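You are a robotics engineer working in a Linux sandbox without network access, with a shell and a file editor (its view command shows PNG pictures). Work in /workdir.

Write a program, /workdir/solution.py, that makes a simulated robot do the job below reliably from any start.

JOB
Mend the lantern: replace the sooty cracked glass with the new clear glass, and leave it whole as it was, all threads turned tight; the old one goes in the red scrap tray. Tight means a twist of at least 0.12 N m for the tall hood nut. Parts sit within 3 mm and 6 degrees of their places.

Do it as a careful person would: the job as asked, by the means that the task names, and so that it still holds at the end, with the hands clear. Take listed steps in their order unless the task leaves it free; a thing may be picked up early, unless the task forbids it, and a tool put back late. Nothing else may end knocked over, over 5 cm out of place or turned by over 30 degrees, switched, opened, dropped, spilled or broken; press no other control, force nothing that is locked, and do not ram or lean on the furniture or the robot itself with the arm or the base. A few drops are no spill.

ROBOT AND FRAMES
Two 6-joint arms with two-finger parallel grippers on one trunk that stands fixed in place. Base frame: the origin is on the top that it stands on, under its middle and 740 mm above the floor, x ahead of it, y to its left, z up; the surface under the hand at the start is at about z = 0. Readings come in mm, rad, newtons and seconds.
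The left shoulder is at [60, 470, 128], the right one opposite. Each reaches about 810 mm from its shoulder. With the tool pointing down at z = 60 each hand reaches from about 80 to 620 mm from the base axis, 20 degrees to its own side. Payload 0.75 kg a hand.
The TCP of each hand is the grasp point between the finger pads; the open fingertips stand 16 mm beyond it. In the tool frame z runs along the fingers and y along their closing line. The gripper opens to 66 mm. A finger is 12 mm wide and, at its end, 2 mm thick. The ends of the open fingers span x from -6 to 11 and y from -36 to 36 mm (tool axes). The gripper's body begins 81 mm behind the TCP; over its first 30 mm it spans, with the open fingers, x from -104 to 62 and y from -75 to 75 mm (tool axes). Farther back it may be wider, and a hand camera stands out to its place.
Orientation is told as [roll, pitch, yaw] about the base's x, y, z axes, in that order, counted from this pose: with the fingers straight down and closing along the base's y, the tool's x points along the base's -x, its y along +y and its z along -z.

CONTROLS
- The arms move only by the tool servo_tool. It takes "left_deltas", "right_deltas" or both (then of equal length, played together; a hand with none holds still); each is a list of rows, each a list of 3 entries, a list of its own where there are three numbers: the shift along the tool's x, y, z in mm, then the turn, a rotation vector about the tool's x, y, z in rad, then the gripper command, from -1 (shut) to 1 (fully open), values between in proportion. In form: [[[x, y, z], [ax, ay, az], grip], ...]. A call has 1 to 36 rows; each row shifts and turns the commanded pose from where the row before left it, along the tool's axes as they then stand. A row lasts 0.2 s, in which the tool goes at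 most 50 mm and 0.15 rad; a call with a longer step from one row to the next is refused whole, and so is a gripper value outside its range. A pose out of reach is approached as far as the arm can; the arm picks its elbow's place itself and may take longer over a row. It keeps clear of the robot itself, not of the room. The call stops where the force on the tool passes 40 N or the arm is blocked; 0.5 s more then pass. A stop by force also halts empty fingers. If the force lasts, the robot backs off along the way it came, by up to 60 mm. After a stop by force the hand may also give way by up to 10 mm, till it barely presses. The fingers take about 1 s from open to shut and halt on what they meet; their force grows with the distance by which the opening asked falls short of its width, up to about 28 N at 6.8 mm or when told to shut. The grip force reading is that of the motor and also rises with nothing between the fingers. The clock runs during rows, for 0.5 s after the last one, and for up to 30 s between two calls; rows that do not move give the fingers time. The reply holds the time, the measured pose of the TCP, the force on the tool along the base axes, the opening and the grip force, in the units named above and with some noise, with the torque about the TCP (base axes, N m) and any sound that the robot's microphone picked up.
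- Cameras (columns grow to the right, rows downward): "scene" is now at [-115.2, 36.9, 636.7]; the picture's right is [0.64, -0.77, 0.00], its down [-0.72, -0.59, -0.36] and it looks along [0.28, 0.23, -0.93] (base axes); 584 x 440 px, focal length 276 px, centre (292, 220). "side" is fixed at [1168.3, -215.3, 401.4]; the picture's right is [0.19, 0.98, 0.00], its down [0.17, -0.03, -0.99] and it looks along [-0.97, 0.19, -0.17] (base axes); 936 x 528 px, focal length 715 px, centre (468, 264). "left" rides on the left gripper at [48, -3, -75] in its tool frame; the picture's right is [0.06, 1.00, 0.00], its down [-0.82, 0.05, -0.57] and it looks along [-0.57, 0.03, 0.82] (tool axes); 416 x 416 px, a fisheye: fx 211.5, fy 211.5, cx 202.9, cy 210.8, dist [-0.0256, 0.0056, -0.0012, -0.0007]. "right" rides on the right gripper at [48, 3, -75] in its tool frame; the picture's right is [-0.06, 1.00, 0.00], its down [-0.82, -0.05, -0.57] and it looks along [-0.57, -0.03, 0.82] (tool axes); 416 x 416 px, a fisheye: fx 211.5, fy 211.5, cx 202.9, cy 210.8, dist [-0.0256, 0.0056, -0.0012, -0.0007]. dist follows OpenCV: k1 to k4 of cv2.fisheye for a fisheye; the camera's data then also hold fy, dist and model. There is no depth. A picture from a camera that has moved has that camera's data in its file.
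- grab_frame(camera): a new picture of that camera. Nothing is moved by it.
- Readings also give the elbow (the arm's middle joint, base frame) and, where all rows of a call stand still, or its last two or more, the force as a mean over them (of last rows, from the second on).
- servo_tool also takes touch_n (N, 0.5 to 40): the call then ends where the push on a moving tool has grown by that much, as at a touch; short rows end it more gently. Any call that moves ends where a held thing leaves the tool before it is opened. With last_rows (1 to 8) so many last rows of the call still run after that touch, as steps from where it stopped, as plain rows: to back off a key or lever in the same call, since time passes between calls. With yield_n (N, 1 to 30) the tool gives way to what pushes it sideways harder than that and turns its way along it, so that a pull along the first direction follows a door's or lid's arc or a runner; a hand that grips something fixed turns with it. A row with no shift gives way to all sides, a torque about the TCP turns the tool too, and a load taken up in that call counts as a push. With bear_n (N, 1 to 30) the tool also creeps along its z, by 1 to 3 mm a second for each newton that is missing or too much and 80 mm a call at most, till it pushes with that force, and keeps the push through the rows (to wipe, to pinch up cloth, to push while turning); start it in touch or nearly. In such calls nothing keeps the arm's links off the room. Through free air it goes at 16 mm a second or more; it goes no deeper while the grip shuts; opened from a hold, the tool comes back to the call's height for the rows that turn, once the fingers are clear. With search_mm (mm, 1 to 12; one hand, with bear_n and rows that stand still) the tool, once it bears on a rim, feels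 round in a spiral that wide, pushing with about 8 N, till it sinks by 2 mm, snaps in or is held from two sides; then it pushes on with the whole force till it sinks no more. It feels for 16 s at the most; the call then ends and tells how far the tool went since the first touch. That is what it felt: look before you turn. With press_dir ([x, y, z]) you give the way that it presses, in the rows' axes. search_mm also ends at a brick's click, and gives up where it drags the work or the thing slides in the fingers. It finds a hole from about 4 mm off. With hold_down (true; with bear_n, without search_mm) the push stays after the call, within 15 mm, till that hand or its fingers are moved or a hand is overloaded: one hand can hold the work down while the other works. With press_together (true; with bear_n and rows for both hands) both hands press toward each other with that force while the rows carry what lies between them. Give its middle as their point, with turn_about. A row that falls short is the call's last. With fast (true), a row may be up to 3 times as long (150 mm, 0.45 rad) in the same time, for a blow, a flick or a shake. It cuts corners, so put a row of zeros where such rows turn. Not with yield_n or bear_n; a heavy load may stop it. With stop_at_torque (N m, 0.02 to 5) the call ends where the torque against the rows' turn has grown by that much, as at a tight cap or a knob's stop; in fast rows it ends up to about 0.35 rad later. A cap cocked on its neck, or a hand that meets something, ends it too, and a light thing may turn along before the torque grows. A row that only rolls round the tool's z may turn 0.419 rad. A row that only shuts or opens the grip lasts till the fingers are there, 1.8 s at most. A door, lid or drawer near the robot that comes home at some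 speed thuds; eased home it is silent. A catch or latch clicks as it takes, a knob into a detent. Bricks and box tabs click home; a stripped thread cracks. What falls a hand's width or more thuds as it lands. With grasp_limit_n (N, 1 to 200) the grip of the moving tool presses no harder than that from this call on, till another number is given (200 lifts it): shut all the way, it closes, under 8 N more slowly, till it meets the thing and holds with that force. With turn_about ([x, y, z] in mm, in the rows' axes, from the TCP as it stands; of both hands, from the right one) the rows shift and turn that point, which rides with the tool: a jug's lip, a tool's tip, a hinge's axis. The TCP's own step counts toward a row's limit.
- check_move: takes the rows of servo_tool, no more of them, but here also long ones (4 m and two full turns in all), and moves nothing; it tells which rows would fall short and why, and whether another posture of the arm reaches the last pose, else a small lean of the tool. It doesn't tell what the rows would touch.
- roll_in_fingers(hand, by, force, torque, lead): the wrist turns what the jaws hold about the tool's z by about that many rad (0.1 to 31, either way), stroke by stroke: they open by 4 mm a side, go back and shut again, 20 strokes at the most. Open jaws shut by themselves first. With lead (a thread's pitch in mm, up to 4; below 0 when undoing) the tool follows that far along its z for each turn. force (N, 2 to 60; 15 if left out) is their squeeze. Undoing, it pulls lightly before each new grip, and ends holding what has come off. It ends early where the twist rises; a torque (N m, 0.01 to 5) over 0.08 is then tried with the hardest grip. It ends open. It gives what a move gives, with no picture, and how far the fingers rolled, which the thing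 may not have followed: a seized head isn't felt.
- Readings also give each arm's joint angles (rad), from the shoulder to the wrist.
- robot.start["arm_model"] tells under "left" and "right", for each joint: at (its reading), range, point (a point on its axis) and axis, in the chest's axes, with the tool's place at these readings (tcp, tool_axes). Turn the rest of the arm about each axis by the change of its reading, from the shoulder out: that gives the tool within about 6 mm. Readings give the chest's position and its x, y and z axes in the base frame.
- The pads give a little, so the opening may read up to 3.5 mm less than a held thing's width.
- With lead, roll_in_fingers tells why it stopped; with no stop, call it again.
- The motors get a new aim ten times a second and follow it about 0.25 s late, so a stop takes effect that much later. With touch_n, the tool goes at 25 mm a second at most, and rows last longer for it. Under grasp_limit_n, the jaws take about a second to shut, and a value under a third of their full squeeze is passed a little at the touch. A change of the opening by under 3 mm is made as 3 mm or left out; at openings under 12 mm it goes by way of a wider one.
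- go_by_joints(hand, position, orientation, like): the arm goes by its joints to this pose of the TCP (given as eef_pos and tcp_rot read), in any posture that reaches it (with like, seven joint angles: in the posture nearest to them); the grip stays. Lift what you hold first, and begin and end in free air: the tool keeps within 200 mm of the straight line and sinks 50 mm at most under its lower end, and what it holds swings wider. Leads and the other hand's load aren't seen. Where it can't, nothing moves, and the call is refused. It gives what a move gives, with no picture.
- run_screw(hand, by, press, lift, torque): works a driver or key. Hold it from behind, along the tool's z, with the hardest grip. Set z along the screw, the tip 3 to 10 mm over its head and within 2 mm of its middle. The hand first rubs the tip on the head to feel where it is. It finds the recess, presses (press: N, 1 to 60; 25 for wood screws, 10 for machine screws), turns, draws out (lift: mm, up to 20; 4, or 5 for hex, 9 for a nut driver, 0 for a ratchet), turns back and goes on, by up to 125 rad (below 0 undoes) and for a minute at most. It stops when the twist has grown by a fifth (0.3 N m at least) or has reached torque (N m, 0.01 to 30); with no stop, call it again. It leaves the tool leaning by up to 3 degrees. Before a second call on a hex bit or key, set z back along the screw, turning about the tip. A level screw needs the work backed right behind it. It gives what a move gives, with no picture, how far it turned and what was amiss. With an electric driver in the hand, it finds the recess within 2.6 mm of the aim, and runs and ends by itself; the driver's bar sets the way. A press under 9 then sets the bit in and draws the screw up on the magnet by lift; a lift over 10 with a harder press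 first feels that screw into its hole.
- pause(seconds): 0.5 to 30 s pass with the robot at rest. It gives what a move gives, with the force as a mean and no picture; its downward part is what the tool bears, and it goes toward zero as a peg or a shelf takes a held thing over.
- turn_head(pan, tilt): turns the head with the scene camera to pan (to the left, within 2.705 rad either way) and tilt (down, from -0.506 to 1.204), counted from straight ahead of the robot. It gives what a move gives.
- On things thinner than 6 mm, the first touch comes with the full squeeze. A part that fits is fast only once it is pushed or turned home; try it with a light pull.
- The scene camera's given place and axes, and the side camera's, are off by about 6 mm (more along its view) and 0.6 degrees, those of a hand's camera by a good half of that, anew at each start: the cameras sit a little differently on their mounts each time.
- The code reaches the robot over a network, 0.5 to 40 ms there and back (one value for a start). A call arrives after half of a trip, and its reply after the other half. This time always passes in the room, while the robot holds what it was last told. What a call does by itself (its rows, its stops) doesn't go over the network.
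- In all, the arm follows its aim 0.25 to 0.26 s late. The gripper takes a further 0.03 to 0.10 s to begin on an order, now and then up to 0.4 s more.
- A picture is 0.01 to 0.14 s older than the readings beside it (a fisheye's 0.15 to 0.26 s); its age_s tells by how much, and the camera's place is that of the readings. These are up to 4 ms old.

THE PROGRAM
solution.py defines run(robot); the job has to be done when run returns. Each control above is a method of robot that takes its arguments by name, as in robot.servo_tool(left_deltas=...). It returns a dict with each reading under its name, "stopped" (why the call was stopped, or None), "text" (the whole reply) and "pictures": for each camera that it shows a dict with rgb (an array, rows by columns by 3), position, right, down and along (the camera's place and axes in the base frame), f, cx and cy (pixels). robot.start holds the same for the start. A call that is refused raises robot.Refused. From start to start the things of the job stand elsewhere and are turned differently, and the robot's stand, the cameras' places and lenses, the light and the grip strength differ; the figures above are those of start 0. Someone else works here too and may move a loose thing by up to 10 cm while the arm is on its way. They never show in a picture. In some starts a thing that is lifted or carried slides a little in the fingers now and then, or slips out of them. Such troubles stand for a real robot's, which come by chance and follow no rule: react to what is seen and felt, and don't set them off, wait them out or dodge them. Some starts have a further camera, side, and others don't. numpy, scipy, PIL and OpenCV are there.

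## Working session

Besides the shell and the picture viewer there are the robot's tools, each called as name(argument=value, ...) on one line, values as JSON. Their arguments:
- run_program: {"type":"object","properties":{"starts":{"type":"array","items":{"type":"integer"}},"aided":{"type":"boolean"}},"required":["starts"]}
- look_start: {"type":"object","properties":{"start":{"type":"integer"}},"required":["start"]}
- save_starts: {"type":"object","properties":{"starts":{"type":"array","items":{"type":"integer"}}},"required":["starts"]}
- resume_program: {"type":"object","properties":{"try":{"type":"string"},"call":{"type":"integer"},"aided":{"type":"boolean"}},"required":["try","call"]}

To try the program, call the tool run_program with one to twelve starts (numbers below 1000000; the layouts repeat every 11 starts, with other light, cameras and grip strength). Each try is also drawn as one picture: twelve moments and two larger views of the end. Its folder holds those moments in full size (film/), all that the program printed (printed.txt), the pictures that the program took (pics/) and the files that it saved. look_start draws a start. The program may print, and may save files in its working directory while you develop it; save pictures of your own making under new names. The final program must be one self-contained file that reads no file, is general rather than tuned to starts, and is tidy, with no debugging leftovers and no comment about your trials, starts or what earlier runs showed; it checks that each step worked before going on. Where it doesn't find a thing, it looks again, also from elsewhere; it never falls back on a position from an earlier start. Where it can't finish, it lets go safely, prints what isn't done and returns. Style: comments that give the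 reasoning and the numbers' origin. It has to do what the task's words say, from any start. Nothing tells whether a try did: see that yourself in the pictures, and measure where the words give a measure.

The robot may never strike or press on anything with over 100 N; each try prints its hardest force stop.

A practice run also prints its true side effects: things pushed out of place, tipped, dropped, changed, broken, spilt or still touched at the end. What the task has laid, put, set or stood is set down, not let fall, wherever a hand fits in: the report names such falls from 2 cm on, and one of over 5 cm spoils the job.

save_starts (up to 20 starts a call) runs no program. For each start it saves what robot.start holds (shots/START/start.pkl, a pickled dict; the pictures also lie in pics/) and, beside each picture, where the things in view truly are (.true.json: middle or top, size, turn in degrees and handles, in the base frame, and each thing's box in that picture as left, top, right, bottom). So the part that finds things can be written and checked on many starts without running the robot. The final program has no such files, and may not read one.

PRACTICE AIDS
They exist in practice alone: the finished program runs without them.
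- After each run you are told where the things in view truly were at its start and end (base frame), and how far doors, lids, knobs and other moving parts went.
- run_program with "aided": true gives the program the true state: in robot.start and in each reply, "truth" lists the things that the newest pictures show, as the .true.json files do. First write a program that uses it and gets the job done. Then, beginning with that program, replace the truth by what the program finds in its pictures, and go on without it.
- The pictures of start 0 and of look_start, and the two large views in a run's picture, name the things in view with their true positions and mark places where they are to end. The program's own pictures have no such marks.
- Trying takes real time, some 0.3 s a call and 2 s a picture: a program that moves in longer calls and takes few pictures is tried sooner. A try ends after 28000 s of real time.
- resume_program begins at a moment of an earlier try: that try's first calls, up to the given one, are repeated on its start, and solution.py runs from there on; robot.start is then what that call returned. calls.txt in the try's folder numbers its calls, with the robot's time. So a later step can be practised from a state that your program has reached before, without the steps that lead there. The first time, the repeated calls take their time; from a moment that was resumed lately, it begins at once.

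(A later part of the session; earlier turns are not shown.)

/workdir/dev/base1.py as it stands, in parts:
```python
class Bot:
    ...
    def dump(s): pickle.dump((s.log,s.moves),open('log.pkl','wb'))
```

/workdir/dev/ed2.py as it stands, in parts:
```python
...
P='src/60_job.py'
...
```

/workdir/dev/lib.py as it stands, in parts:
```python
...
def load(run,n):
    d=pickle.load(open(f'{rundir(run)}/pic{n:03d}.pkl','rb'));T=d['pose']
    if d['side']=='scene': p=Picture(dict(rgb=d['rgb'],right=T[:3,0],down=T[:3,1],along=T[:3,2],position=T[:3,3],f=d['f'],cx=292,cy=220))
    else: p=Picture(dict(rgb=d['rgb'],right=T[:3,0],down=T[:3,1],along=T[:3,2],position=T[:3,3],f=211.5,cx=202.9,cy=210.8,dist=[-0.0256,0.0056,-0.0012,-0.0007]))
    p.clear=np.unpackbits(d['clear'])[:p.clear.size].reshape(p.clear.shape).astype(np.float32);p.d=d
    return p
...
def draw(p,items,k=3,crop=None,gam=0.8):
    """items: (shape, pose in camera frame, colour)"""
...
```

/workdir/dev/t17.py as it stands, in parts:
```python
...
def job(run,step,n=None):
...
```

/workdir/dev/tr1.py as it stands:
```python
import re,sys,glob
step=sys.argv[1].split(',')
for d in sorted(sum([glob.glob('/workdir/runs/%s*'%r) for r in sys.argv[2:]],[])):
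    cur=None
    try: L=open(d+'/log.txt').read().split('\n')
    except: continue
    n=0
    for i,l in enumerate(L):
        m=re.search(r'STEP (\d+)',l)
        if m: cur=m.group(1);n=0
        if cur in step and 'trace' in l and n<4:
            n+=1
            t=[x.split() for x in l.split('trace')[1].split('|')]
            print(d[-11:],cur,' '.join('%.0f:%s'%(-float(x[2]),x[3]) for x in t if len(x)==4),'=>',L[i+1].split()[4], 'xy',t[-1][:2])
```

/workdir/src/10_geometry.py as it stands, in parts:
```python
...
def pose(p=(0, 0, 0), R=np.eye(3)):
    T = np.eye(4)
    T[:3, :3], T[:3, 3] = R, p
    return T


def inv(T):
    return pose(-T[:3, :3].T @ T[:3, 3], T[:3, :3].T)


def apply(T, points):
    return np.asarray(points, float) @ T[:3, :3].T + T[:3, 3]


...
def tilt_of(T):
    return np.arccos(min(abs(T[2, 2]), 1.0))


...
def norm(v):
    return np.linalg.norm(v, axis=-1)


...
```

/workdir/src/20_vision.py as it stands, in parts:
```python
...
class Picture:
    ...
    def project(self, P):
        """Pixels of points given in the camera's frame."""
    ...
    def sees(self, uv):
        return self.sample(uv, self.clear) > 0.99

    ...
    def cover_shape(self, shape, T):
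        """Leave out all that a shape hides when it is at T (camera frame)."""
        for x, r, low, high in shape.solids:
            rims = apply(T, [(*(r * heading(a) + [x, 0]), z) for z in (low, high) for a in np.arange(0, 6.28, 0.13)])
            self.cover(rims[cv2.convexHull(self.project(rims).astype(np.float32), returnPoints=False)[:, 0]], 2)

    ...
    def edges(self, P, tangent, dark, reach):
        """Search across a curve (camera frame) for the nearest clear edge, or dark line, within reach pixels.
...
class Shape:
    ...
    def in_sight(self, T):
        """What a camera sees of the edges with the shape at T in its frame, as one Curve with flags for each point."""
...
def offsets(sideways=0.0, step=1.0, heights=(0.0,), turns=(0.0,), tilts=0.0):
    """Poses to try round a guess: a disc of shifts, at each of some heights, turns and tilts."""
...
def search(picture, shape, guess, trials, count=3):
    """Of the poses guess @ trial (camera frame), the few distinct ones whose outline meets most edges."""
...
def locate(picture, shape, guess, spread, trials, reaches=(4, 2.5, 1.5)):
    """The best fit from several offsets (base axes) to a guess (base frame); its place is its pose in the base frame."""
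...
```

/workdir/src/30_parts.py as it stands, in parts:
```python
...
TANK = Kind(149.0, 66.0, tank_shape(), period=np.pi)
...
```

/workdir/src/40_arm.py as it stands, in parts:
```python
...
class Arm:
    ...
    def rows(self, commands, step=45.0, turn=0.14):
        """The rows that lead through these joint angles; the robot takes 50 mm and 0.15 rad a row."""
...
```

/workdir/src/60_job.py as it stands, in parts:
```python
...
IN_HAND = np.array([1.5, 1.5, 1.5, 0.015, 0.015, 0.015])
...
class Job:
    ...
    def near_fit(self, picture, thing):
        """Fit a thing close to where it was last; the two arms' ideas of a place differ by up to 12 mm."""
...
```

```bash
cd /workdir; python3 dev/tr1.py 8,9 020
```

```text
020_start45 8 18:3 17:2 15:1 14:-1 13:-2 13:-4 13:-2 11:2 8:2 5:3 4:4 2:4 1:5 0:8 => 0.5 xy ['0.2', '3.8']
020_start45 9 21:-4 19:2 15:2 13:2 12:1 12:-4 12:-1 10:-1 10:2 8:1 6:0 5:1 2:3 0:8 0:11 -1:12 -2:13 -2:12 -2:16 -2:17 => -2.5 xy ['-1.1', '0.6']
020_start46 8 18:3 17:2 14:3 11:0 10:3 10:5 8:7 4:3 3:4 1:4 0:4 -1:9 -2:10 -3:10 -4:15 => -4.0 xy ['-0.4', '2.1']
020_start46 9 16:1 13:1 13:-1 13:3 11:1 9:1 8:2 6:-2 5:2 4:2 2:3 1:7 0:9 -1:11 -3:11 -3:16 => -3.1 xy ['0.4', '1.7']
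020_start47 8 22:1 22:3 20:3 18:3 17:2 15:3 14:2 11:1 11:2 9:3 8:4 5:3 4:3 2:3 0:4 -1:4 -2:8 -2:12 => -2.4 xy ['0.3', '0.8']
020_start47 9 22:-1 20:2 18:2 15:1 14:3 12:2 10:-3 10:-0 7:1 7:3 5:4 3:4 2:6 0:6 -0:13 => -0.0 xy ['-0.2', '0.8']
020_start48 8 14:1 12:3 11:-2 10:2 9:4 7:3 4:4 3:4 2:4 -0:5 -1:9 -1:10 -1:13 -2:18 => -1.4 xy ['0.3', '-0.2']
020_start48 9 17:1 16:1 14:0 14:-1 12:-2 11:-3 10:3 8:-1 6:3 5:2 4:3 3:4 1:3 0:12 => 0.5 xy ['-1.0', '-0.8']
020_start49 8 22:2 20:3 17:3 16:2 15:0 15:2 11:0 10:4 10:4 8:3 6:3 4:2 2:4 1:5 -1:6 -2:9 -3:10 -3:10 -3:15 => -3.3 xy ['0.1', '-0.8']
020_start49 9 21:2 17:2 16:2 13:1 12:-2 12:-1 10:-5 10:-1 8:2 7:2 6:3 3:2 2:3 1:7 0:3 0:6 0:10 0:12 => 0.1 xy ['-0.5', '-1.0']
020_start50 8 10:3 9:4 8:6 7:8 6:11 => 6.1 xy ['-0.3', '-1.3']
020_start50 8 18:1 17:2 15:2 14:3 12:-0 12:3 9:-0 7:0 6:4 5:6 5:10 => 4.6 xy ['0.1', '-1.2']
020_start50 8 17:1 15:1 18:1 17:2 14:-3 13:2 13:2 11:-2 9:-1 9:8 => 9.1 xy ['-0.0', '-0.6']
020_start50 8 22:2 20:2 18:2 17:2 14:2 13:-1 12:-2 10:1 10:7 => 9.8 xy ['-0.1', '0.1']
020_start51 8 18:3 16:2 14:3 12:2 12:3 11:4 8:-0 6:3 4:2 3:3 1:3 -1:6 -1:12 => -1.1 xy ['0.4', '1.0']
020_start51 9 17:2 16:1 14:1 12:2 10:3 9:2 8:2 7:3 4:3 3:4 2:4 0:9 -1:11 -2:12 -3:11 -3:15 -3:18 => -3.0 xy ['0.1', '0.8']
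020_start52 8 18:3 16:4 15:-0 11:-4 11:0 10:2 9:4 8:3 6:3 4:2 3:4 2:6 -1:4 -2:4 -3:11 -3:14 -3:16 => -3.1 xy ['0.1', '1.6']
020_start52 9 21:3 18:-0 17:0 15:1 12:2 12:1 10:-2 9:-2 8:-2 6:1 4:3 3:4 1:3 -0:12 -1:13 -1:13 -2:13 -3:15 -3:19 => -2.6 xy ['0.8', '2.7']
020_start53 8 19:2 17:3 15:3 10:3 8:4 7:7 6:11 6:12 => 6.1 xy ['1.3', '-1.6']
020_start53 8 26:-4 24:-0 21:2 16:2 14:2 14:2 14:2 13:1 13:2 11:1 11:5 11:10 => 11.4 xy ['0.5', '0.0']
020_start53 8 28:-4 24:3 22:1 22:2 19:2 16:2 18:2 15:3 13:-4 12:9 12:6 12:11 12:10 12:14 => 12.4 xy ['-0.4', '0.5']
020_start53 8 22:-4 20:-2 18:4 18:1 15:1 12:-2 11:-2 8:2 6:2 5:2 3:3 1:3 1:4 0:8 => 0.1 xy ['-0.3', '0.9']
020_start53 9 22:1 17:1 16:2 12:1 12:-4 12:1 10:7 10:-0 10:3 10:5 10:6 7:9 7:12 7:15 => 7.4 xy ['-0.1', '1.0']
020_start53 9 24:-4 22:2 19:1 17:2 16:1 13:2 13:-2 12:-4 11:-3 10:-2 10:0 10:7 => 10.0 xy ['-0.1', '0.8']
020_start53 9 24:-4 22:1 19:2 18:2 16:1 13:2 12:0 11:-0 10:-3 10:8 => 10.4 xy ['-0.7', '1.3']
020_start53 9 23:-4 23:1 18:2 17:0 16:1 14:1 13:3 11:-1 10:-2 10:6 10:7 10:10 => 10.3 xy ['0.0', '0.6']
020_start54 8 20:-0 15:2 13:-3 13:2 13:1 13:4 13:8 => 13.0 xy ['-0.6', '-0.0']
020_start54 8 25:-3 24:1 19:2 16:2 15:-0 14:0 13:3 12:-4 11:2 10:3 8:4 7:8 6:8 4:10 2:9 2:8 1:9 0:14 0:15 0:16 0:18 => 0.5 xy ['0.4', '-1.0']
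```

```bash
cd /workdir; for s in 53; do awk '/STEP 7/,0' runs/020_start$s/log.txt | grep -v 'fingers\|sight\|  cal\|trace' | cut -c1-200 | head -75; done
```

```text
[402 530s p58] STEP 7 put on the new glass real 1143 cpu 31
[402 530s p58] bring new glass left lantern
[406 541s p59] near new glass 0.28 0.00 261 [-4.6 11.9 -1.3 -2.   1.3 -0. ] [-214.6  216.9   76.7]
[406 541s p59] far new glass 0.90 0.00 282 1.00 [-172.4  265.5   76. ] [-0.  0.  1.] T(-167,258,78 y169 t0)
[406 541s p59] grip new glass 0.35 0.00 0.00
[410 556s p60] near new glass 0.77 0.00 294 [ 0.1  0.3  0.7  0.2  0.3 -0. ] [-172.3  265.2   76.6]
[420 566s p60] shut p [-171.8  265.4   68.3] tilt [ 0.8 -0.3] roll -0.02 F [-4.2 -4.5 -0.5] tw -0.010 w 56.80 9.50
[423 569s p61]   held new glass 0.66 230 [ 0.4  0.  -0.1  0.  -0.3  0. ] 56.80
[426 579s p62]   held new glass 0.59 231 [-0.1 -0.1 -0.1 -0.2 -0.2  0. ] 56.80
[426 579s p62] near lantern 0.86 0.70 115 [ 0.   0.4  1.8 -0.4 -0.   0.5] [162.9  53.7 150.7]
[432 587s p63]   held new glass 0.58 229 [ 0.   0.2  0.2 -0.4  0.7  0. ] 56.80
[432 587s p63] near lantern 0.56 0.47 147 [ 1.  -0.4 -0.9  0.4  1.3 -0.2] [163.1  52.7 149.8]
[432 587s p63] far lantern 0.61 0.50 146 0.57 [162.1  51.9 150.4] [ 0. -0.  1.] T(173,53,149 y125 t0)
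[446 601s p63]   steered [-0.4 -0.2 -5.5] [-0.2  0.3  0.2]
[453 606s p63] lowered -1.3 p [162.8  51.9 128. ] tilt [0.9 0.4] roll 0.33 F [-0.3  2.5  3.7] tw -0.024 w 56.80 9.10
[457 611s p64] near lantern 0.57 0.50 350 [ 0.6 -0.8 -0.5  0.5  0.7 -0.4] [162.5  52.8 150.2]
[457 611s p64] far lantern 0.58 0.53 351 1.00 [162.5  52.8 150.2] [ 0. -0.  1.] T(173,53,149 y125 t0)
[460 619s p65] near lantern 0.58 0.70 378 [ 0.4 -0.2 -1.   0.4  0.2 -0.5] [162.9  53.3 149.7]
[460 619s p65] far lantern 0.51 0.53 379 1.00 [163.7  53.7 149.6] [0. 0. 1.] T(173,53,149 y125 t0)
[463 625s p66] near lantern 0.63 0.61 386 [-0.2 -0.3 -0.3  0.5  0.2 -0.5] [162.5  53.7 150.4]
[463 625s p66]   own new glass 0.44 167 [ 0.8 -0.3 -1.1 -0.   0.1 -0. ]
[466 629s p67] near lantern 0.64 0.58 406 [-0.1 -0.2 -0.2  0.   0.3  0.1] [162.3  53.8 150.3]
[466 629s p67]   own new glass 0.47 167 [ 0.1 -0.1  0.2  0.   0.1 -0. ]
[469 634s p68] near lantern 0.65 0.60 445 [ 0.5 -1.1 -1.4  0.3 -0.6  0.9] [161.6  52.8 148.9]
[469 634s p68]   own new glass 0.45 167 [ 0.5  0.5  1.9 -0.  -0.  -0. ]
[472 641s p69] near lantern 0.59 0.52 443 [ 0.3  1.6  0.3 -0.7  0.4 -0.6] [163.   53.5 149.2]
[472 641s p69] far lantern 0.61 0.55 441 1.00 [163.   53.3 149.2] [ 0. -0.  1.] T(173,53,149 y125 t0)
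[475 651s p70] near lantern 0.63 0.75 382 [ 0.2  0.8  1.3 -0.4  0.5 -0.6] [162.4  53.1 150.2]
[475 651s p70]   own new glass 0.39 167 [ 0.7 -0.3 -1.  -0.   0.   0. ]
[478 656s p71] near lantern 0.60 0.55 442 [ 0.1  0.2 -1.8 -0.  -0.3  0. ] [162.5  53.1 148.4]
[478 656s p71] far lantern 0.61 0.56 441 1.00 [162.4  53.  148.7] [-0. -0.  1.] T(173,53,149 y125 t0)
[481 667s p72] near lantern 0.55 0.57 380 [ 0.5 -0.1 -0.1  0.2  0.3  0.1] [162.5  52.6 150.1]
[481 667s p72] far lantern 0.54 0.55 380 1.00 [162.4  52.6 150.2] [ 0. -0.  1.] T(173,53,149 y125 t0)
[484 675s p73] near lantern 0.75 0.80 264 [ 0.5 -0.3 -1.   0.5  0.3 -0.1] [162.4  52.5 149.2]
[484 675s p73]   own new glass 0.64 85 [-0.2  0.1  0.6 -0.1 -0.1  0. ]
[484 675s p73] left new glass [162.4  53.  136.8] 0.00 T(172,52,136 y-109 t0) T(173,53,149 y125 t0)
[484 675s p73] STEP 8 put on the collar real 1415 cpu 80
[484 675s p73] bring collar left lantern
[487 679s p74] near collar 0.78 0.81 288 [-0.2 -0.1 -0.2 -0.  -0.1 -0.1] [231.5 230.5  19.5]
[487 679s p74] grip collar 0.47 0.00 0.00
[491 684s p75] near collar 0.75 0.74 275 [0.2 0.1 0.1 0.  0.2 0.1] [231.7 230.4  19.6]
[496 690s p75] shut p [230.5 230.9  20.6] tilt [ 0.1 -0.3] roll -0.13 F [ 0.9 -1.4  2.5] tw -0.056 w 37.60 9.30
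[499 693s p76]   held collar 0.74 231 [ 0.2 -0.8  0.1  0.7 -0.4 -0. ] 37.60
[502 698s p77]   held collar 0.81 231 [-0.   0.   0.  -0.3  0.1  0.1] 37.60
[502 698s p77] near lantern 0.60 0.69 164 [-0.3  3.7 -0.3 -2.  -0.1  2.9] [165.3  54.9 148.9]
[511 705s p77]   steered [ -0.1   0.3 -13.3] [-0.1 -0.1 -0.1]
[517 709s p77] lowered 6.1 p [163.6  57.2 162. ] tilt [-1.8  0.4] roll 0.35 F [-1.1  3.9  1.2] tw -0.009 w 37.60 10.00
[521 714s p78]   held collar 0.52 225 [ -4.6   0.2  -0.1  -0.6 -15.5   0.2] 37.20
[521 714s p78] near lantern 0.59 0.56 170 [-1.3  1.8  1.9  0.2 -0.3 -3.4] [166.   57.  150.8]
[521 714s p78] far lantern 0.72 0.59 172 0.44 [163.7  53.1 150.9] [-0. -0.  1.] T(173,54,149 y124 t0)
[527 726s p78]   steered [ -0.1  -0.2 -15.6] [-0.3 -0.1 -0.1]
[536 733s p78] lowered 11.4 p [165.   49.5 168.3] tilt [-8.  14.7] roll 0.27 F [-0.7  1.3  4. ] tw 0.039 w 37.20 10.00
[540 737s p79]   held collar 0.67 223 [-0.1 -0.2  0.1  0.6 -1.   0.8] 37.20
[540 737s p79] near lantern 0.72 0.63 162 [ 0.1  0.  -1.  -1.3  0.6 -0. ] [163.8  53.1 149.8]
[554 749s p79]   steered [ -0.1   0.1 -17.9] [-0.  -0.  -0.1]
[563 755s p79] lowered 12.4 p [165.8  48.7 168.1] tilt [-9.9 14.6] roll 0.24 F [-0.3  1.6  1.6] tw -0.011 w 37.20 9.90
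[567 759s p80]   held collar 0.57 223 [-0.2 -0.  -0.   0.1 -1.   0.3] 37.20
[567 759s p80] near lantern 0.52 0.58 160 [-1.2  0.4 -4.  -0.2  0.1  2. ] [163.4  54.4 145.8]
[567 759s p80] far lantern 0.77 0.63 154 0.38 [164.   52.7 149.9] [ 0. -0.  1.] T(173,54,149 y124 t0)
[570 768s p81]   held collar 0.56 223 [-0.1 -0.1  0.   0.1 -0.6 -0.4] 37.20
[570 768s p81] near lantern 0.76 0.08 62 [-0.9 -0.4  0.1  0.7 -0.8 -2. ] [162.9  53.6 150. ]
[570 768s p81] far lantern 0.34 0.28 379 0.94 [ 43.8  35.1 145.9] [-0.1 -0.   1. ] T(173,54,149 y124 t0)
[573 778s p82]   held collar 0.63 223 [-0.   0.1  0.  -0.2  0.   0.7] 37.20
[573 778s p82] near lantern 0.00 0.00 0 [ 9.3 -9.6 -0.8  0.7 -0.8 -2.9] [160.8  40.1 149. ]
[573 778s p82] far lantern 0.31 0.54 326 0.79 [ 66.5 198.8 148.4] [0. 0. 1.] T(173,54,149 y124 t0)
[576 786s p83]   held collar 0.61 223 [ 0.1  0.   0.  -0.1  0.4 -0.4] 37.20
[576 786s p83] near lantern 0.56 0.42 358 [ 0.9  1.8  0.3 -0.4 -0.   3.6] [165.8  53.3 150.1]
[576 786s p83] far lantern 0.69 0.68 363 0.82 [162.9  53.2 150.9] [-0. -0.  1.] T(173,54,149 y124 t0)
[579 798s p84]   held collar 0.49 222 [ 0.9 -0.  -0.3 -0.2  0.5 -1.7] 36.40
[579 798s p84] near lantern 0.79 0.74 173 [ 0.8  0.5 -1.2 -0.8  1.3  0.5] [163.7  52.9 149.7]
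[588 806s p84]   steered [  0.3   0.2 -14. ] [-0.  -0.2 -0.2]
[598 813s p84] lowered 0.1 p [167.   48.6 155.5] tilt [-10.7  16.2] roll 0.25 F [-1.7  5.1 -1.1] tw -0.007 w 36.40 9.40
[602 817s p85] near lantern 0.32 0.38 356 [ 2.2  4.2 -1.6  0.2 -1.2  2.7] [168.4  53.4 148. ]
[602 817s p85] far lantern 0.57 0.47 360 0.92 [165.2  51.8 149.6] [ 0. -0.  1.] T(173,54,149 y124 t0)
[605 826s p86] near lantern 0.53 0.30 395 [1.3 0.5 0.5 0.1 0.2 4.2] [164.9  52.  150.2]
```

```bash
cd /workdir; cat dev/lib.py dev/t17.py dev/v1.py; ls dev | tr '\n' ' '; du -sh runs; df -h . | tail -1
```

```text
import sys,glob,pickle,numpy as np,cv2
sys.path.insert(0,'/workdir/dev')
exec("".join(l for f in sorted(glob.glob("/workdir/src/*.py")) for l in open(f) if not l.rstrip().endswith("#D")))
from mont import mont,plot
from PIL import Image
np.set_printoptions(precision=2,suppress=True,linewidth=200)
def rundir(run): return glob.glob('/workdir/runs/'+run+'*')[0] if '_' not in run else '/workdir/runs/'+run.replace('_','_start')
def load(run,n):
    d=pickle.load(open(f'{rundir(run)}/pic{n:03d}.pkl','rb'));T=d['pose']
    if d['side']=='scene': p=Picture(dict(rgb=d['rgb'],right=T[:3,0],down=T[:3,1],along=T[:3,2],position=T[:3,3],f=d['f'],cx=292,cy=220))
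    else: p=Picture(dict(rgb=d['rgb'],right=T[:3,0],down=T[:3,1],along=T[:3,2],position=T[:3,3],f=211.5,cx=202.9,cy=210.8,dist=[-0.0256,0.0056,-0.0012,-0.0007]))
    p.clear=np.unpackbits(d['clear'])[:p.clear.size].reshape(p.clear.shape).astype(np.float32);p.d=d
    return p
def tr(p,name): return [t for t in p.d['truth'] or [] if name in t['name']]
def draw(p,items,k=3,crop=None,gam=0.8):
    """items: (shape, pose in camera frame, colour)"""
    im=cv2.resize((255*(p.rgb/255)**gam).astype(np.uint8),None,fx=k,fy=k,interpolation=cv2.INTER_CUBIC);al=[]
    for sh,T,c in items:
        P=sh.in_sight(T).points if isinstance(sh,Shape) else sh
        uv=p.project(apply(T,P));al.append(uv)
        for u in uv[p.sees(uv)]: cv2.circle(im,tuple(np.round(((u+.5)*k-.5)*16).astype(int)),14,c,-1,cv2.LINE_AA,4)
    if crop is None: return im
    if np.isscalar(crop):
        al=np.vstack(al);m=(al.min(0)+al.max(0))/2;m=np.clip(m,crop/2,np.array(p.rgb.shape[1::-1])-crop/2).astype(int);crop=[m[0]-crop//2,m[1]-crop//2,m[0]+crop//2,m[1]+crop//2]
    return im[int(crop[1]*k):int(crop[3]*k),int(crop[0]*k):int(crop[2]*k)]
def profile(pics,poses,rs,zs,at=(0,0)):
    a=np.linspace(0,2*np.pi,120,endpoint=False);R,Z=np.meshgrid(rs,zs)
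    P=np.stack([at[0]+R[...,None]*np.cos(a),at[1]+R[...,None]*np.sin(a),Z[...,None]+0*a],-1);t=np.stack([-np.sin(a),np.cos(a),0*a],-1);tot=0
    for p,T in zip(pics,poses):
        uv=p.pixels(apply(T,P));al=p.pixels(apply(T,P+.1*t))-uv;al/=norm(al)[...,None]
        s=cv2.GaussianBlur(p.rgb,(0,0),.6);du,dv=(p.sample(uv,cv2.Sobel(s,cv2.CV_32F,*d,scale=1/8)) for d in((1,0),(0,1)))
        g=norm(du*al[...,1:]-dv*al[...,:1])-norm(du*al[...,:1]+dv*al[...,1:]);tot=tot+(p.sees(uv)*g/(np.abs(g)+10)).mean(-1)
    return tot/len(pics)
def peaks(m,rs,zs,n=10):
    from scipy.ndimage import maximum_filter
    i,j=np.nonzero(m==maximum_filter(m,(13,7)));o=np.argsort(-m[i,j])[:n]
    return [(round(float(rs[j[k]]),2),round(float(zs[i[k]]),2),round(float(m[i[k],j[k]]),2)) for k in o]
from lib import *
import os
class R: 
    def __init__(s,st): s.start=st
def job(run,step,n=None):
    st=pickle.load(open('/workdir/shots/0/start.pkl','rb'))
    j=Job(R(st))
    d=pickle.load(open(rundir(run)+'/state%02d.pkl'%step,'rb'))
    for t,x in zip(j.room.things,d['things']): t.__dict__.update(x)
    for a,x in zip(j.arms,d['arms']):
        a.cal.__dict__.update(x.pop('cal'));a.__dict__.update(x);a.load=None
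        if a.side==d['main']: j.main=a
    j.room.fixed,j.room.bare=d['fixed'],d['bare']
    if n:
        p=load(run,n);a=[a for a in j.arms if a.side==p.d['side']][0];a.q=p.d['q'];a.width=p.d['width'];a.grasp=p.d['grasp']
        for t in j.room.things:
            t.pose,t.mounted,t.rise,t.rest=p.d['things'][t.name]
            if t.name==p.d['load']: a.load=t
    return j
if __name__=='__main__':
    n=len(glob.glob(rundir('014_0')+'/pic*.pkl'));step=len(glob.glob(rundir('014_0')+'/state*.pkl'))-1
    j=job('014_0',step,n);a=j.main;print(a.load.name,a.tool[:3,3],a.q)
    p=j.parking(a,a.load);print(p)
    for dz in (0,10,20,40,80): print(dz,j.room.gaps(a,[a.cal.readings_for(moved(a.tool,dz*UP))]),a.reaches(moved(a.tool,dz*UP)),a.cal.readings_for(moved(a.tool,dz*UP)))
from t17 import *
import sys
run=sys.argv[1];step=int(sys.argv[2]);ims=[]
for n in map(int,sys.argv[3:]):
    j=job(run,step,n);p=load(run,n);a=[a for a in j.arms if a.side==p.d['side']][0];items=[]
    if a.load:
        tool=p.pose@inv(p.d['mount'])
        g=locate(p,a.load.shape,tool@a.grasp,IN_HAND,offsets(2.0,1.0,(-2.,0.,2.)));items.append((a.load.shape,g.pose,(255,0,255)))
        print(n,'held',g.support,twist(inv(tool)@g.place)[:3],np.degrees((inv(tool)@g.place)[:2,2]))
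        q=copy.copy(p);q.clear=p.clear.copy();q.cover_shape(a.load.shape,g.pose)
    else: q=p
    f=j.near_fit(q,j.lantern);items.append((j.shape_of(j.lantern),f.pose,(0,0,255)));print(n,'lantern',f.support,f.keyed,f.place[:3,3])
    ims.append(draw(p,items,k=3,crop=[60,50,360,350]))
while len(ims)%2: ims.append(0*ims[0])
Image.fromarray(np.vstack([np.hstack(ims[i:i+2]) for i in range(0,len(ims),2)])).save('m.png')
all.py b1.py b2.py b3.py base0.py base1.py build.sh cal1.pkl cal1.py cal2.pkl cal2.py cal3.pkl cal3.py cal4.pkl cal4.py e1.py e2.py e3.py e4.py e5.py e6.py e7.py e8.py e9.py ed1.py ed2.py ed3.py ed4.py ed5.py ed6.py elib.py g1.py g2.py g3.pkl g3.py g4.py g5.py g6.py g7.py g8.py g9.py geo.py geom0.py glass.pkl harness.py k1.py k1a.txt k1b.txt lag.py lib.py m.png m1.png mont.py mv.py ov.py ov0.png ov1.png ov2.py ovs.png show.py src_017 sub.py t1.py t10.py t11.py t12.py t13.py t14.py t15.py t16.py t17.py t18.py t2.py t3.py t4.py t5.py t6.py t7.py t8.py t9.py tr1.py v1.py vis0.py x1.py x2.py z.png 3.2G	runs
/dev/vda        252G  5.0G   77G   7% /
```

```bash
cd /workdir/dev; cat > v2.py <<'E'
# raw crops: run:pic ...
from lib import *
import sys
ims=[]
for a in sys.argv[1:]:
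    run,n=a.split(':');p=load(run,int(n))
    ims.append(draw(p,[],k=2.5,crop=[50,30,370,350],gam=0.9))
while len(ims)%2: ims.append(0*ims[0])
Image.fromarray(np.vstack([np.hstack(ims[i:i+2]) for i in range(0,len(ims),2)])).save('m.png')
E
python3 v2.py 020_53:66 020_53:77 020_54:69 020_54:75
```

```text
(no output)
```

View /workdir/dev/m.png

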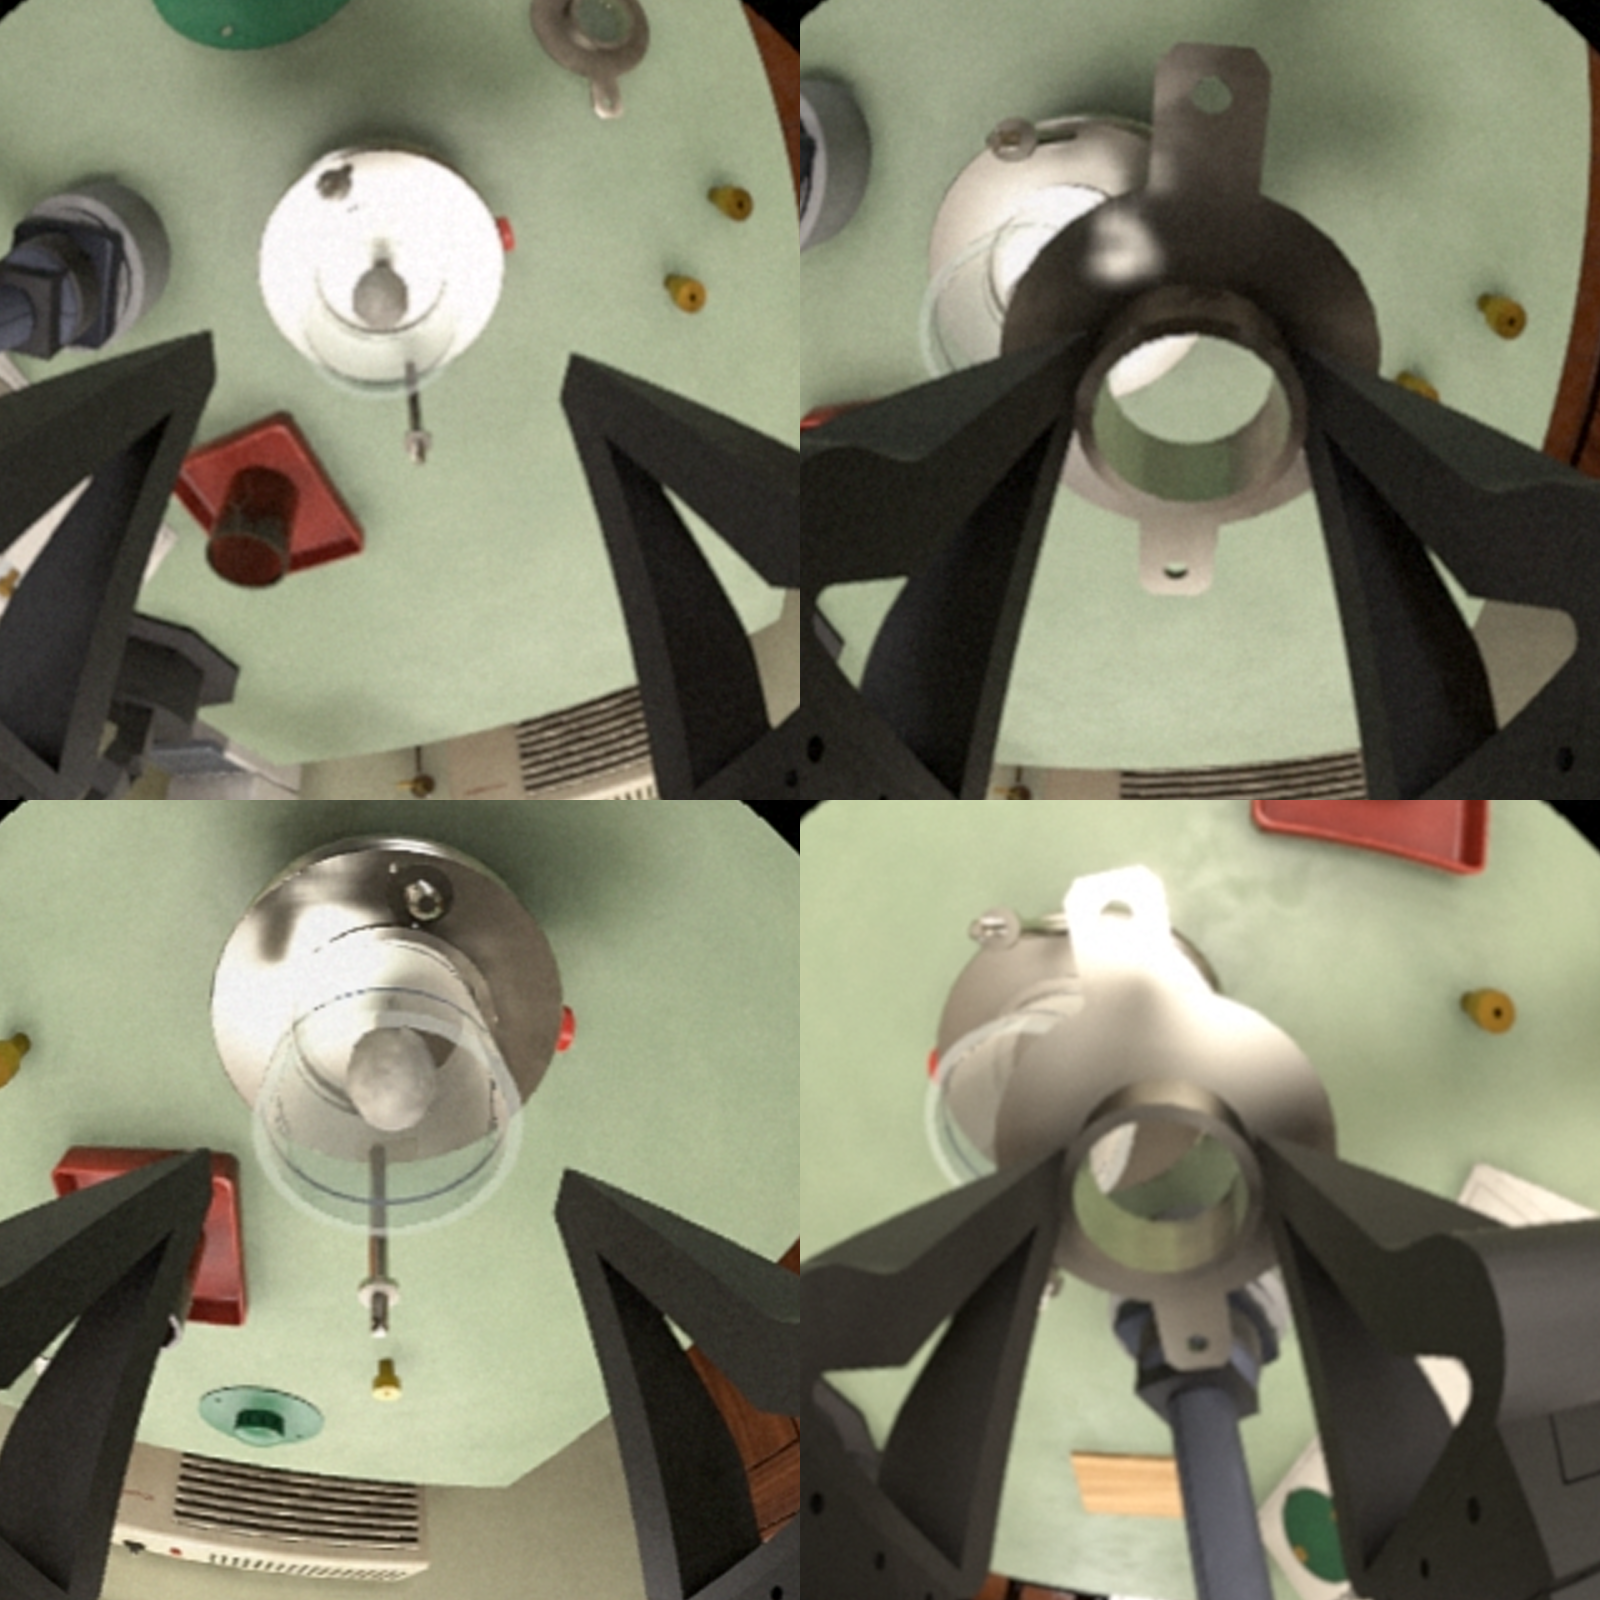

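```bash
cd /workdir/dev; cat > w1.py <<'E'
# pictures of the open lantern (no collar on it): list
from t17 import *
import re
def listing(runs):
    out=[]
    for d in sorted(sum([glob.glob('/workdir/runs/%s*'%r) for r in runs],[])):
        run=os.path.basename(d).replace('_start','_');step=None;seen=set()
        for l in open(d+'/log.txt'):
            m=re.search(r'STEP (\d+)',l)
            if m: step=int(m.group(1));cnt=0
            m=re.search(r'p(\d+)\] near lantern',l)
            if m and step in(7,8,9) and cnt<9: out.append((run,step,int(m.group(1))));cnt+=1
    return out
if __name__=='__main__':
    L=listing(['019','020']);res=[]
    for run,step,n in L:
        p=load(run,n);th=p.d['things']
        if th['collar'][1]: continue
        res.append((run,step,n,p.d['load'],th['new glass'][1]))
    pickle.dump(res,open('w1.pkl','wb'));print(len(res),collections.Counter((r[3],r[4]) for r in res))
E
python3 w1.py
cat > w2.py <<'E'
from t17 import *
res=pickle.load(open('w1.pkl','rb'));rows=[];keep=[]
for run,step,n,ld,gl in res:
    j=job(run,step,n);p=load(run,n);a=[a for a in j.arms if a.side==p.d['side']][0]
    if a.load:
        tool=p.pose@inv(p.d['mount'])
        g=locate(p,a.load.shape,tool@a.grasp,IN_HAND,offsets(2.0,1.0,(-2.,0.,2.)));p.cover_shape(a.load.shape,g.pose)
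    j.new.mounted=False
    f=j.near_fit(p,j.lantern)
    if f.seen<20: continue
    c=TANK.shape.in_sight(f.pose);P=apply(f.pose,c.points);uv=p.project(P);k=p.sees(uv)
    e,nm,st=p.edges(P[k],c.tangents[k]@f.pose[:3,:3].T,c.dark[k],3)
    Q=c.points[k];ax=np.where(c.centred[k],0,np.sign(Q[:,0])*52);rad=Q[:,:2]-np.c_[ax,0*ax];r=norm(rad)
    out=p.project(apply(f.pose,Q+0.1*np.c_[rad/r[:,None],0*r]))-uv[k];sc=(out*nm).sum(1)*10
    miss=((e-uv[k])*nm).sum(1)
    eye=inv(f.pose)[:3,3];near=norm(np.c_[ax,0*ax]-eye[:2])<60
    kind=np.where(c.centred[k],0,np.where(abs(r-2.6)<.01,1,np.where(abs(r-5.8)<.01,2,np.where(np.abs(c.tangents[k][:,2])>.5,3,4))))
    facing=(rad/r[:,None]*(eye[:2]-Q[:,:2])/norm(eye[:2]-Q[:,:2])[:,None]).sum(1)
    rows.append(np.c_[kind,near,facing,miss,miss/np.where(abs(sc)<.05,.05,sc),st,np.full(len(r),eye[2])])
    keep.append((run,n,ld,gl,f.support,f.keyed,f.seen,eye[2]))
    print(run,n,ld,gl,'%.2f %.2f %d'%(f.support,f.keyed,f.seen),eye,np.degrees(tilt_of(f.place)).round(1),f.place[:3,3])
pickle.dump(rows,open('w2.pkl','wb'))
E
python3 w2.py > w2.txt; grep -c . w2.txt; grep '020_5[034]\|020_44' w2.txt | cut -c1-130
```

```text
90 Counter({(None, True): 31, ('collar', True): 31, ('new glass', False): 28})
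87
020_44 57 new glass False 0.86 0.70 119 [ 49.93  10.38 153.78] 0.1 [  1.21 190.83 149.82]
020_44 58 new glass False 0.62 0.32 143 [51.54  2.64 71.38] 0.9 [ -0.44 189.54 149.15]
020_44 59 None True 0.67 0.47 246 [ 44.66   8.74 105.01] 0.7 [  1.89 190.29 149.36]
020_44 60 None True 0.72 0.73 276 [ 32.5   36.98 151.92] 0.2 [  1.05 190.94 149.03]
020_44 61 None True 0.68 0.54 278 [ 46.4   54.49 164.12] 1.0 [  2.15 192.3  149.91]
020_44 62 None True 0.72 0.59 289 [ 77.87  72.63 208.32] 0.9 [  0.43 192.74 148.64]
020_44 63 None True 0.74 0.68 279 [ 49.36  54.37 164.16] 0.2 [  1.05 191.31 149.54]
020_44 64 None True 0.84 0.70 269 [ 19.88 -16.73 208.89] 0.2 [  1.44 191.11 149.02]
020_44 65 None True 0.69 0.72 277 [ 28.35  36.36 151.41] 0.1 [  1.3  191.17 149.21]
020_50 77 new glass False 0.90 0.85 115 [ 48.53   0.9  161.91] 0.4 [  55.76 -133.35  149.06]
020_50 78 new glass False 0.68 0.58 139 [43.12 -1.39 76.84] 0.8 [  56.7  -132.38  149.8 ]
020_50 79 new glass False 0.92 0.82 118 [ 45.55  -0.36 158.13] 0.2 [  56.32 -133.11  149.69]
020_50 80 new glass False 0.58 0.43 148 [50.41  0.32 74.82] 0.5 [  56.8  -133.28  149.91]
020_50 81 None True 0.75 0.68 246 [ 48.24  -1.71 103.25] 0.2 [  56.7  -133.09  149.25]
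020_50 82 None True 0.84 0.65 247 [ 48.07  -8.17 155.78] 0.1 [  56.18 -133.61  149.93]
020_50 83 None True 0.82 0.64 254 [ 68.74 -11.04 169.92] 0.2 [  56.27 -133.93  150.49]
020_50 84 None True 0.82 0.65 286 [104.8  -14.   208.97] 0.4 [  55.68 -135.02  151.34]
020_50 85 None True 0.80 0.57 254 [ 71.97 -10.42 169.66] 0.1 [  56.13 -133.97  150.64]
020_50 117 collar True 0.74 0.69 123 [ 44.23  35.75 123.52] 0.2 [  54.98 -133.37  148.22]
020_50 118 collar True 0.80 0.73 124 [ 50.5   43.12 116.74] 0.1 [  55.94 -132.94  148.66]
020_50 119 collar True 0.78 0.67 116 [ 40.16  45.34 119.74] 0.1 [  55.45 -132.94  147.5 ]
020_50 120 collar True 0.91 0.00 53 [ 47.47   1.28 156.85] 0.1 [  56.29 -133.32  148.74]
020_50 121 collar True 0.67 0.00 24 [ 65.63  -6.   167.86] 0.0 [  60.97 -143.49  149.11]
020_50 123 collar True 0.78 0.62 178 [ 19.72 -19.34 206.41] 0.9 [  54.36 -133.96  149.96]
020_50 124 collar True 0.72 0.68 119 [ 47.11  34.42 119.38] 0.1 [  55.21 -132.92  147.68]
020_50 125 collar True 0.88 0.00 51 [ 46.36  -8.07 155.37] 0.1 [  56.36 -133.19  149.54]
020_53 62 new glass False 0.86 0.70 115 [-50.05   2.39 155.98] 0.3 [162.86  53.74 150.69]
020_53 63 new glass False 0.56 0.47 147 [-42.    -4.44  67.64] 1.2 [163.1   52.69 149.79]
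020_53 64 None True 0.62 0.63 246 [-46.31  -4.67  94.77] 0.3 [162.68  53.14 150.08]
020_53 65 None True 0.80 0.75 246 [-46.01  12.13 147.58] 0.1 [162.84  53.51 149.46]
020_53 66 None True 0.79 0.67 253 [-64.94  20.85 159.44] 0.3 [162.24  53.97 150.16]
020_53 67 None True 0.76 0.62 285 [-98.31  32.56 203.35] 0.4 [162.01  54.97 149.7 ]
020_53 68 None True 0.78 0.61 277 [  5.15  29.3  204.8 ] 0.9 [163.5   54.56 148.9 ]
020_53 69 None True 0.76 0.64 272 [-22.08 -28.44 201.85] 1.1 [160.88  53.22 149.23]
020_53 70 None True 0.82 0.81 249 [-55.62 -13.85 163.61] 0.2 [162.12  53.72 150.18]
020_53 77 collar True 0.66 0.53 122 [-52.13  37.61 114.18] 0.2 [162.93  53.25 148.  ]
020_53 78 collar True 0.66 0.60 125 [-44.91  39.32 104.04] 0.1 [163.36  53.59 148.33]
020_53 79 collar True 0.69 0.65 121 [-14.01  33.99 110.23] 0.2 [163.71  54.1  148.16]
020_53 80 collar True 0.67 0.60 118 [-12.53  39.28 107.79] 0.5 [161.71  52.99 147.13]
020_53 81 collar True 0.68 0.21 74 [-44.04  13.06 146.82] 0.2 [162.76  53.99 149.92]
020_53 83 collar True 0.75 0.58 238 [  3.45  27.96 203.76] 0.6 [163.95  54.14 149.95]
020_53 84 collar True 0.66 0.71 128 [ -6.44  39.96 115.45] 0.3 [160.14  51.86 148.69]
020_54 66 new glass False 0.87 0.73 133 [-57.41   4.81 136.14] 0.5 [133.76 -41.06 149.99]
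020_54 67 new glass False 0.76 0.42 131 [-64.62  -4.87 133.65] 0.4 [134.89 -42.01 151.22]
020_54 68 new glass False 0.73 0.50 151 [-58.23  -6.08  57.63] 0.7 [133.02 -41.25 149.82]
020_54 69 None True 0.75 0.66 266 [-62.88  -7.83  80.3 ] 0.4 [133.7  -41.66 150.17]
020_54 73 collar True 0.58 0.49 127 [ 56.69 -65.78 117.09] 1.4 [142.2  -32.36 149.81]
020_54 74 collar True 0.72 0.72 125 [ 49.09 -50.5  112.95] 0.6 [145.04 -31.19 149.57]
020_54 75 collar True 0.70 0.72 124 [ 46.73 -45.62 112.63] 0.4 [144.32 -32.37 149.05]
```

```bash
cd /workdir/dev; cat > w3.py <<'E'
import pickle,numpy as np
R=np.vstack(pickle.load(open('w2.pkl','rb')))
names=['deck','rod','shoulder','studwall','studtop']
for lo,hi in((0,100),(100,135),(135,300)):
  print('eye',lo,hi)
  for k in range(5):
    for near in ((0,1) if k else (None,)):
      for f in ((-1.1,-.4),(-.4,.4),(.4,1.1)) if k in(0,2,4) else ((-1.1,1.1),):
        m=(R[:,0]==k)&(R[:,6]>lo)&(R[:,6]<=hi)&(R[:,2]>f[0])&(R[:,2]<=f[1])
        if near is not None: m&=R[:,1]==near
        if m.sum()<15: continue
        x=R[m];ok=x[:,5]>0
        print('  %-9s near=%s facing %4.1f n=%4d found %.2f met %.2f  mm q25/50/75 %5.2f %5.2f %5.2f step %.0f'%(names[k],near,np.mean(f),m.sum(),ok.mean(),(ok&(abs(x[:,3])<.6)).mean(),*np.percentile(x[ok,4],[25,50,75]),np.median(x[ok,5])))
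E
python3 w3.py
cat > v3.py <<'E'
# zoomed studs with the model: run:step:pic ...
from t17 import *
import sys
ims=[]
for s in sys.argv[1:]:
    run,step,n=s.split(':');n=int(n);j=job(run,int(step),n);p=load(run,n);a=[a for a in j.arms if a.side==p.d['side']][0]
    if a.load:
        tool=p.pose@inv(p.d['mount'])
        g=locate(p,a.load.shape,tool@a.grasp,IN_HAND,offsets(2.0,1.0,(-2.,0.,2.)));p.cover_shape(a.load.shape,g.pose)
    j.new.mounted=False
    f=j.near_fit(p,j.lantern);col=[]
    for x in sorted((-52,52),key=lambda x:norm(apply(f.pose,(x,0,0)))):
        m=p.project(apply(f.pose,(x,0,-8))).round().astype(int);m=np.clip(m,24,390)
        for it in ([],[(TANK.shape,f.pose,(255,0,0))]): col.append(draw(p,it,k=7,crop=[m[0]-20,m[1]-20,m[0]+20,m[1]+20],gam=1.0))
    ims.append(np.vstack(col))
Image.fromarray(np.hstack(ims)).save('m.png')
E
python3 v3.py 020_44:7:58 020_50:7:78 020_53:7:63 020_54:7:69 020_53:8:77
```

```text
eye 0 100
  deck      near=None facing -0.8 n=1648 found 0.99 met 0.72  mm q25/50/75 -0.14  0.05  0.36 step 34
  deck      near=None facing  0.0 n= 159 found 1.00 met 0.83  mm q25/50/75 -0.23 -0.05  0.08 step 47
  deck      near=None facing  0.8 n=  20 found 1.00 met 0.85  mm q25/50/75 -0.21 -0.13  0.02 step 36
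  rod       near=0 facing  0.0 n= 164 found 0.99 met 0.90  mm q25/50/75 -0.02  0.11  0.27 step 37
  shoulder  near=0 facing -0.8 n=  38 found 1.00 met 0.68  mm q25/50/75 -0.10  0.14  0.45 step 36
  shoulder  near=0 facing  0.0 n=  37 found 1.00 met 0.86  mm q25/50/75 -0.26 -0.07  0.05 step 39
  shoulder  near=0 facing  0.8 n=  30 found 1.00 met 0.43  mm q25/50/75 -0.24  0.02  1.19 step 39
  shoulder  near=1 facing -0.8 n= 232 found 0.92 met 0.61  mm q25/50/75 -0.22 -0.06  0.03 step 19
  shoulder  near=1 facing  0.0 n=  57 found 0.89 met 0.60  mm q25/50/75 -0.28 -0.13 -0.01 step 20
  shoulder  near=1 facing  0.8 n=  33 found 0.94 met 0.55  mm q25/50/75 -0.35 -0.17 -0.00 step 23
  studwall  near=0 facing  0.0 n= 135 found 0.96 met 0.47  mm q25/50/75 -0.87 -0.32 -0.05 step 52
  studwall  near=1 facing  0.0 n=  40 found 1.00 met 0.25  mm q25/50/75 -0.65 -0.49 -0.21 step 40
  studtop   near=0 facing -0.8 n=  99 found 0.89 met 0.39  mm q25/50/75 -1.21 -0.66 -0.04 step 45
  studtop   near=0 facing  0.0 n=  68 found 0.97 met 0.41  mm q25/50/75 -1.05 -0.43 -0.08 step 40
  studtop   near=0 facing  0.8 n=  91 found 0.97 met 0.29  mm q25/50/75 -1.84 -0.68  0.18 step 46
  studtop   near=1 facing -0.8 n= 145 found 0.93 met 0.29  mm q25/50/75 -0.51 -0.28  0.01 step 33
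  studtop   near=1 facing  0.0 n=  64 found 1.00 met 0.38  mm q25/50/75 -0.50 -0.27 -0.07 step 44
  studtop   near=1 facing  0.8 n=  61 found 1.00 met 0.52  mm q25/50/75 -0.14  0.01  0.22 step 67
eye 100 135
  deck      near=None facing -0.8 n=1811 found 0.99 met 0.78  mm q25/50/75 -0.15  0.04  0.32 step 28
  deck      near=None facing  0.0 n= 255 found 0.95 met 0.67  mm q25/50/75 -0.25  0.03  0.43 step 36
  deck      near=None facing  0.8 n=  22 found 0.86 met 0.77  mm q25/50/75 -0.20  0.01  0.08 step 43
  rod       near=0 facing  0.0 n= 252 found 0.99 met 0.72  mm q25/50/75 -0.38 -0.04  0.17 step 37
  rod       near=1 facing  0.0 n= 456 found 1.00 met 0.64  mm q25/50/75 -0.41 -0.02  0.29 step 41
  shoulder  near=0 facing -0.8 n=  34 found 1.00 met 0.82  mm q25/50/75 -0.16 -0.01  0.20 step 35
  shoulder  near=0 facing  0.0 n=  46 found 0.96 met 0.70  mm q25/50/75 -0.28 -0.11  0.03 step 35
  shoulder  near=0 facing  0.8 n=  50 found 0.96 met 0.34  mm q25/50/75 -0.21  0.55  1.29 step 28
  shoulder  near=1 facing -0.8 n= 172 found 0.90 met 0.61  mm q25/50/75 -0.20  0.02  0.20 step 29
  shoulder  near=1 facing  0.0 n= 106 found 0.93 met 0.80  mm q25/50/75 -0.17 -0.08  0.04 step 22
  shoulder  near=1 facing  0.8 n= 120 found 0.98 met 0.53  mm q25/50/75 -0.39 -0.02  0.29 step 24
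  studwall  near=0 facing  0.0 n=  80 found 1.00 met 0.57  mm q25/50/75 -0.64 -0.31 -0.02 step 39
  studwall  near=1 facing  0.0 n= 180 found 0.99 met 0.66  mm q25/50/75 -0.52 -0.16 -0.04 step 37
  studtop   near=0 facing -0.8 n=  46 found 0.98 met 0.35  mm q25/50/75 -0.90 -0.64 -0.21 step 29
  studtop   near=0 facing  0.0 n=  32 found 1.00 met 0.50  mm q25/50/75 -0.55 -0.23 -0.09 step 28
  studtop   near=0 facing  0.8 n=  42 found 1.00 met 0.45  mm q25/50/75 -0.71 -0.19  0.25 step 31
  studtop   near=1 facing -0.8 n= 164 found 0.99 met 0.66  mm q25/50/75 -0.33 -0.16  0.01 step 30
  studtop   near=1 facing  0.0 n=  93 found 0.96 met 0.54  mm q25/50/75 -0.47 -0.11  0.03 step 35
  studtop   near=1 facing  0.8 n= 118 found 0.99 met 0.47  mm q25/50/75 -0.57 -0.04  0.21 step 37
eye 135 300
  deck      near=None facing -0.8 n=3720 found 1.00 met 0.87  mm q25/50/75 -0.16  0.05  0.31 step 48
  deck      near=None facing  0.0 n= 690 found 1.00 met 0.85  mm q25/50/75 -0.12  0.02  0.25 step 75
  deck      near=None facing  0.8 n= 232 found 0.99 met 0.91  mm q25/50/75 -0.22 -0.05  0.13 step 95
  rod       near=0 facing  0.0 n= 744 found 1.00 met 0.80  mm q25/50/75 -0.46 -0.13  0.13 step 49
  rod       near=1 facing  0.0 n= 284 found 1.00 met 0.75  mm q25/50/75 -0.69 -0.31  0.02 step 64
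  shoulder  near=0 facing -0.8 n= 101 found 1.00 met 0.64  mm q25/50/75 -0.85 -0.10  0.26 step 36
  shoulder  near=0 facing  0.0 n= 117 found 0.98 met 0.79  mm q25/50/75 -0.41 -0.12  0.09 step 45
  shoulder  near=0 facing  0.8 n= 158 found 1.00 met 0.65  mm q25/50/75 -0.41  0.13  0.51 step 41
  shoulder  near=1 facing -0.8 n= 344 found 0.95 met 0.62  mm q25/50/75 -0.45 -0.18  0.07 step 43
  shoulder  near=1 facing  0.0 n= 149 found 0.85 met 0.60  mm q25/50/75 -0.41 -0.20 -0.01 step 37
  shoulder  near=1 facing  0.8 n= 133 found 0.89 met 0.52  mm q25/50/75 -0.56 -0.08  0.21 step 41
  studwall  near=0 facing  0.0 n= 250 found 1.00 met 0.50  mm q25/50/75 -1.24 -0.41 -0.04 step 44
  studwall  near=1 facing  0.0 n= 150 found 0.99 met 0.57  mm q25/50/75 -0.85 -0.28  0.06 step 48
  studtop   near=0 facing -0.8 n= 139 found 0.99 met 0.35  mm q25/50/75 -1.30 -0.82 -0.43 step 32
  studtop   near=0 facing  0.0 n=  93 found 0.99 met 0.41  mm q25/50/75 -1.66 -0.93 -0.00 step 36
  studtop   near=0 facing  0.8 n= 143 found 0.99 met 0.29  mm q25/50/75 -1.46 -0.87  0.32 step 38
  studtop   near=1 facing -0.8 n= 252 found 0.99 met 0.60  mm q25/50/75 -0.51 -0.12  0.10 step 34
  studtop   near=1 facing  0.0 n= 141 found 0.97 met 0.69  mm q25/50/75 -0.39 -0.12  0.09 step 33
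  studtop   near=1 facing  0.8 n= 162 found 0.96 met 0.63  mm q25/50/75 -0.32  0.00  0.30 step 43
```

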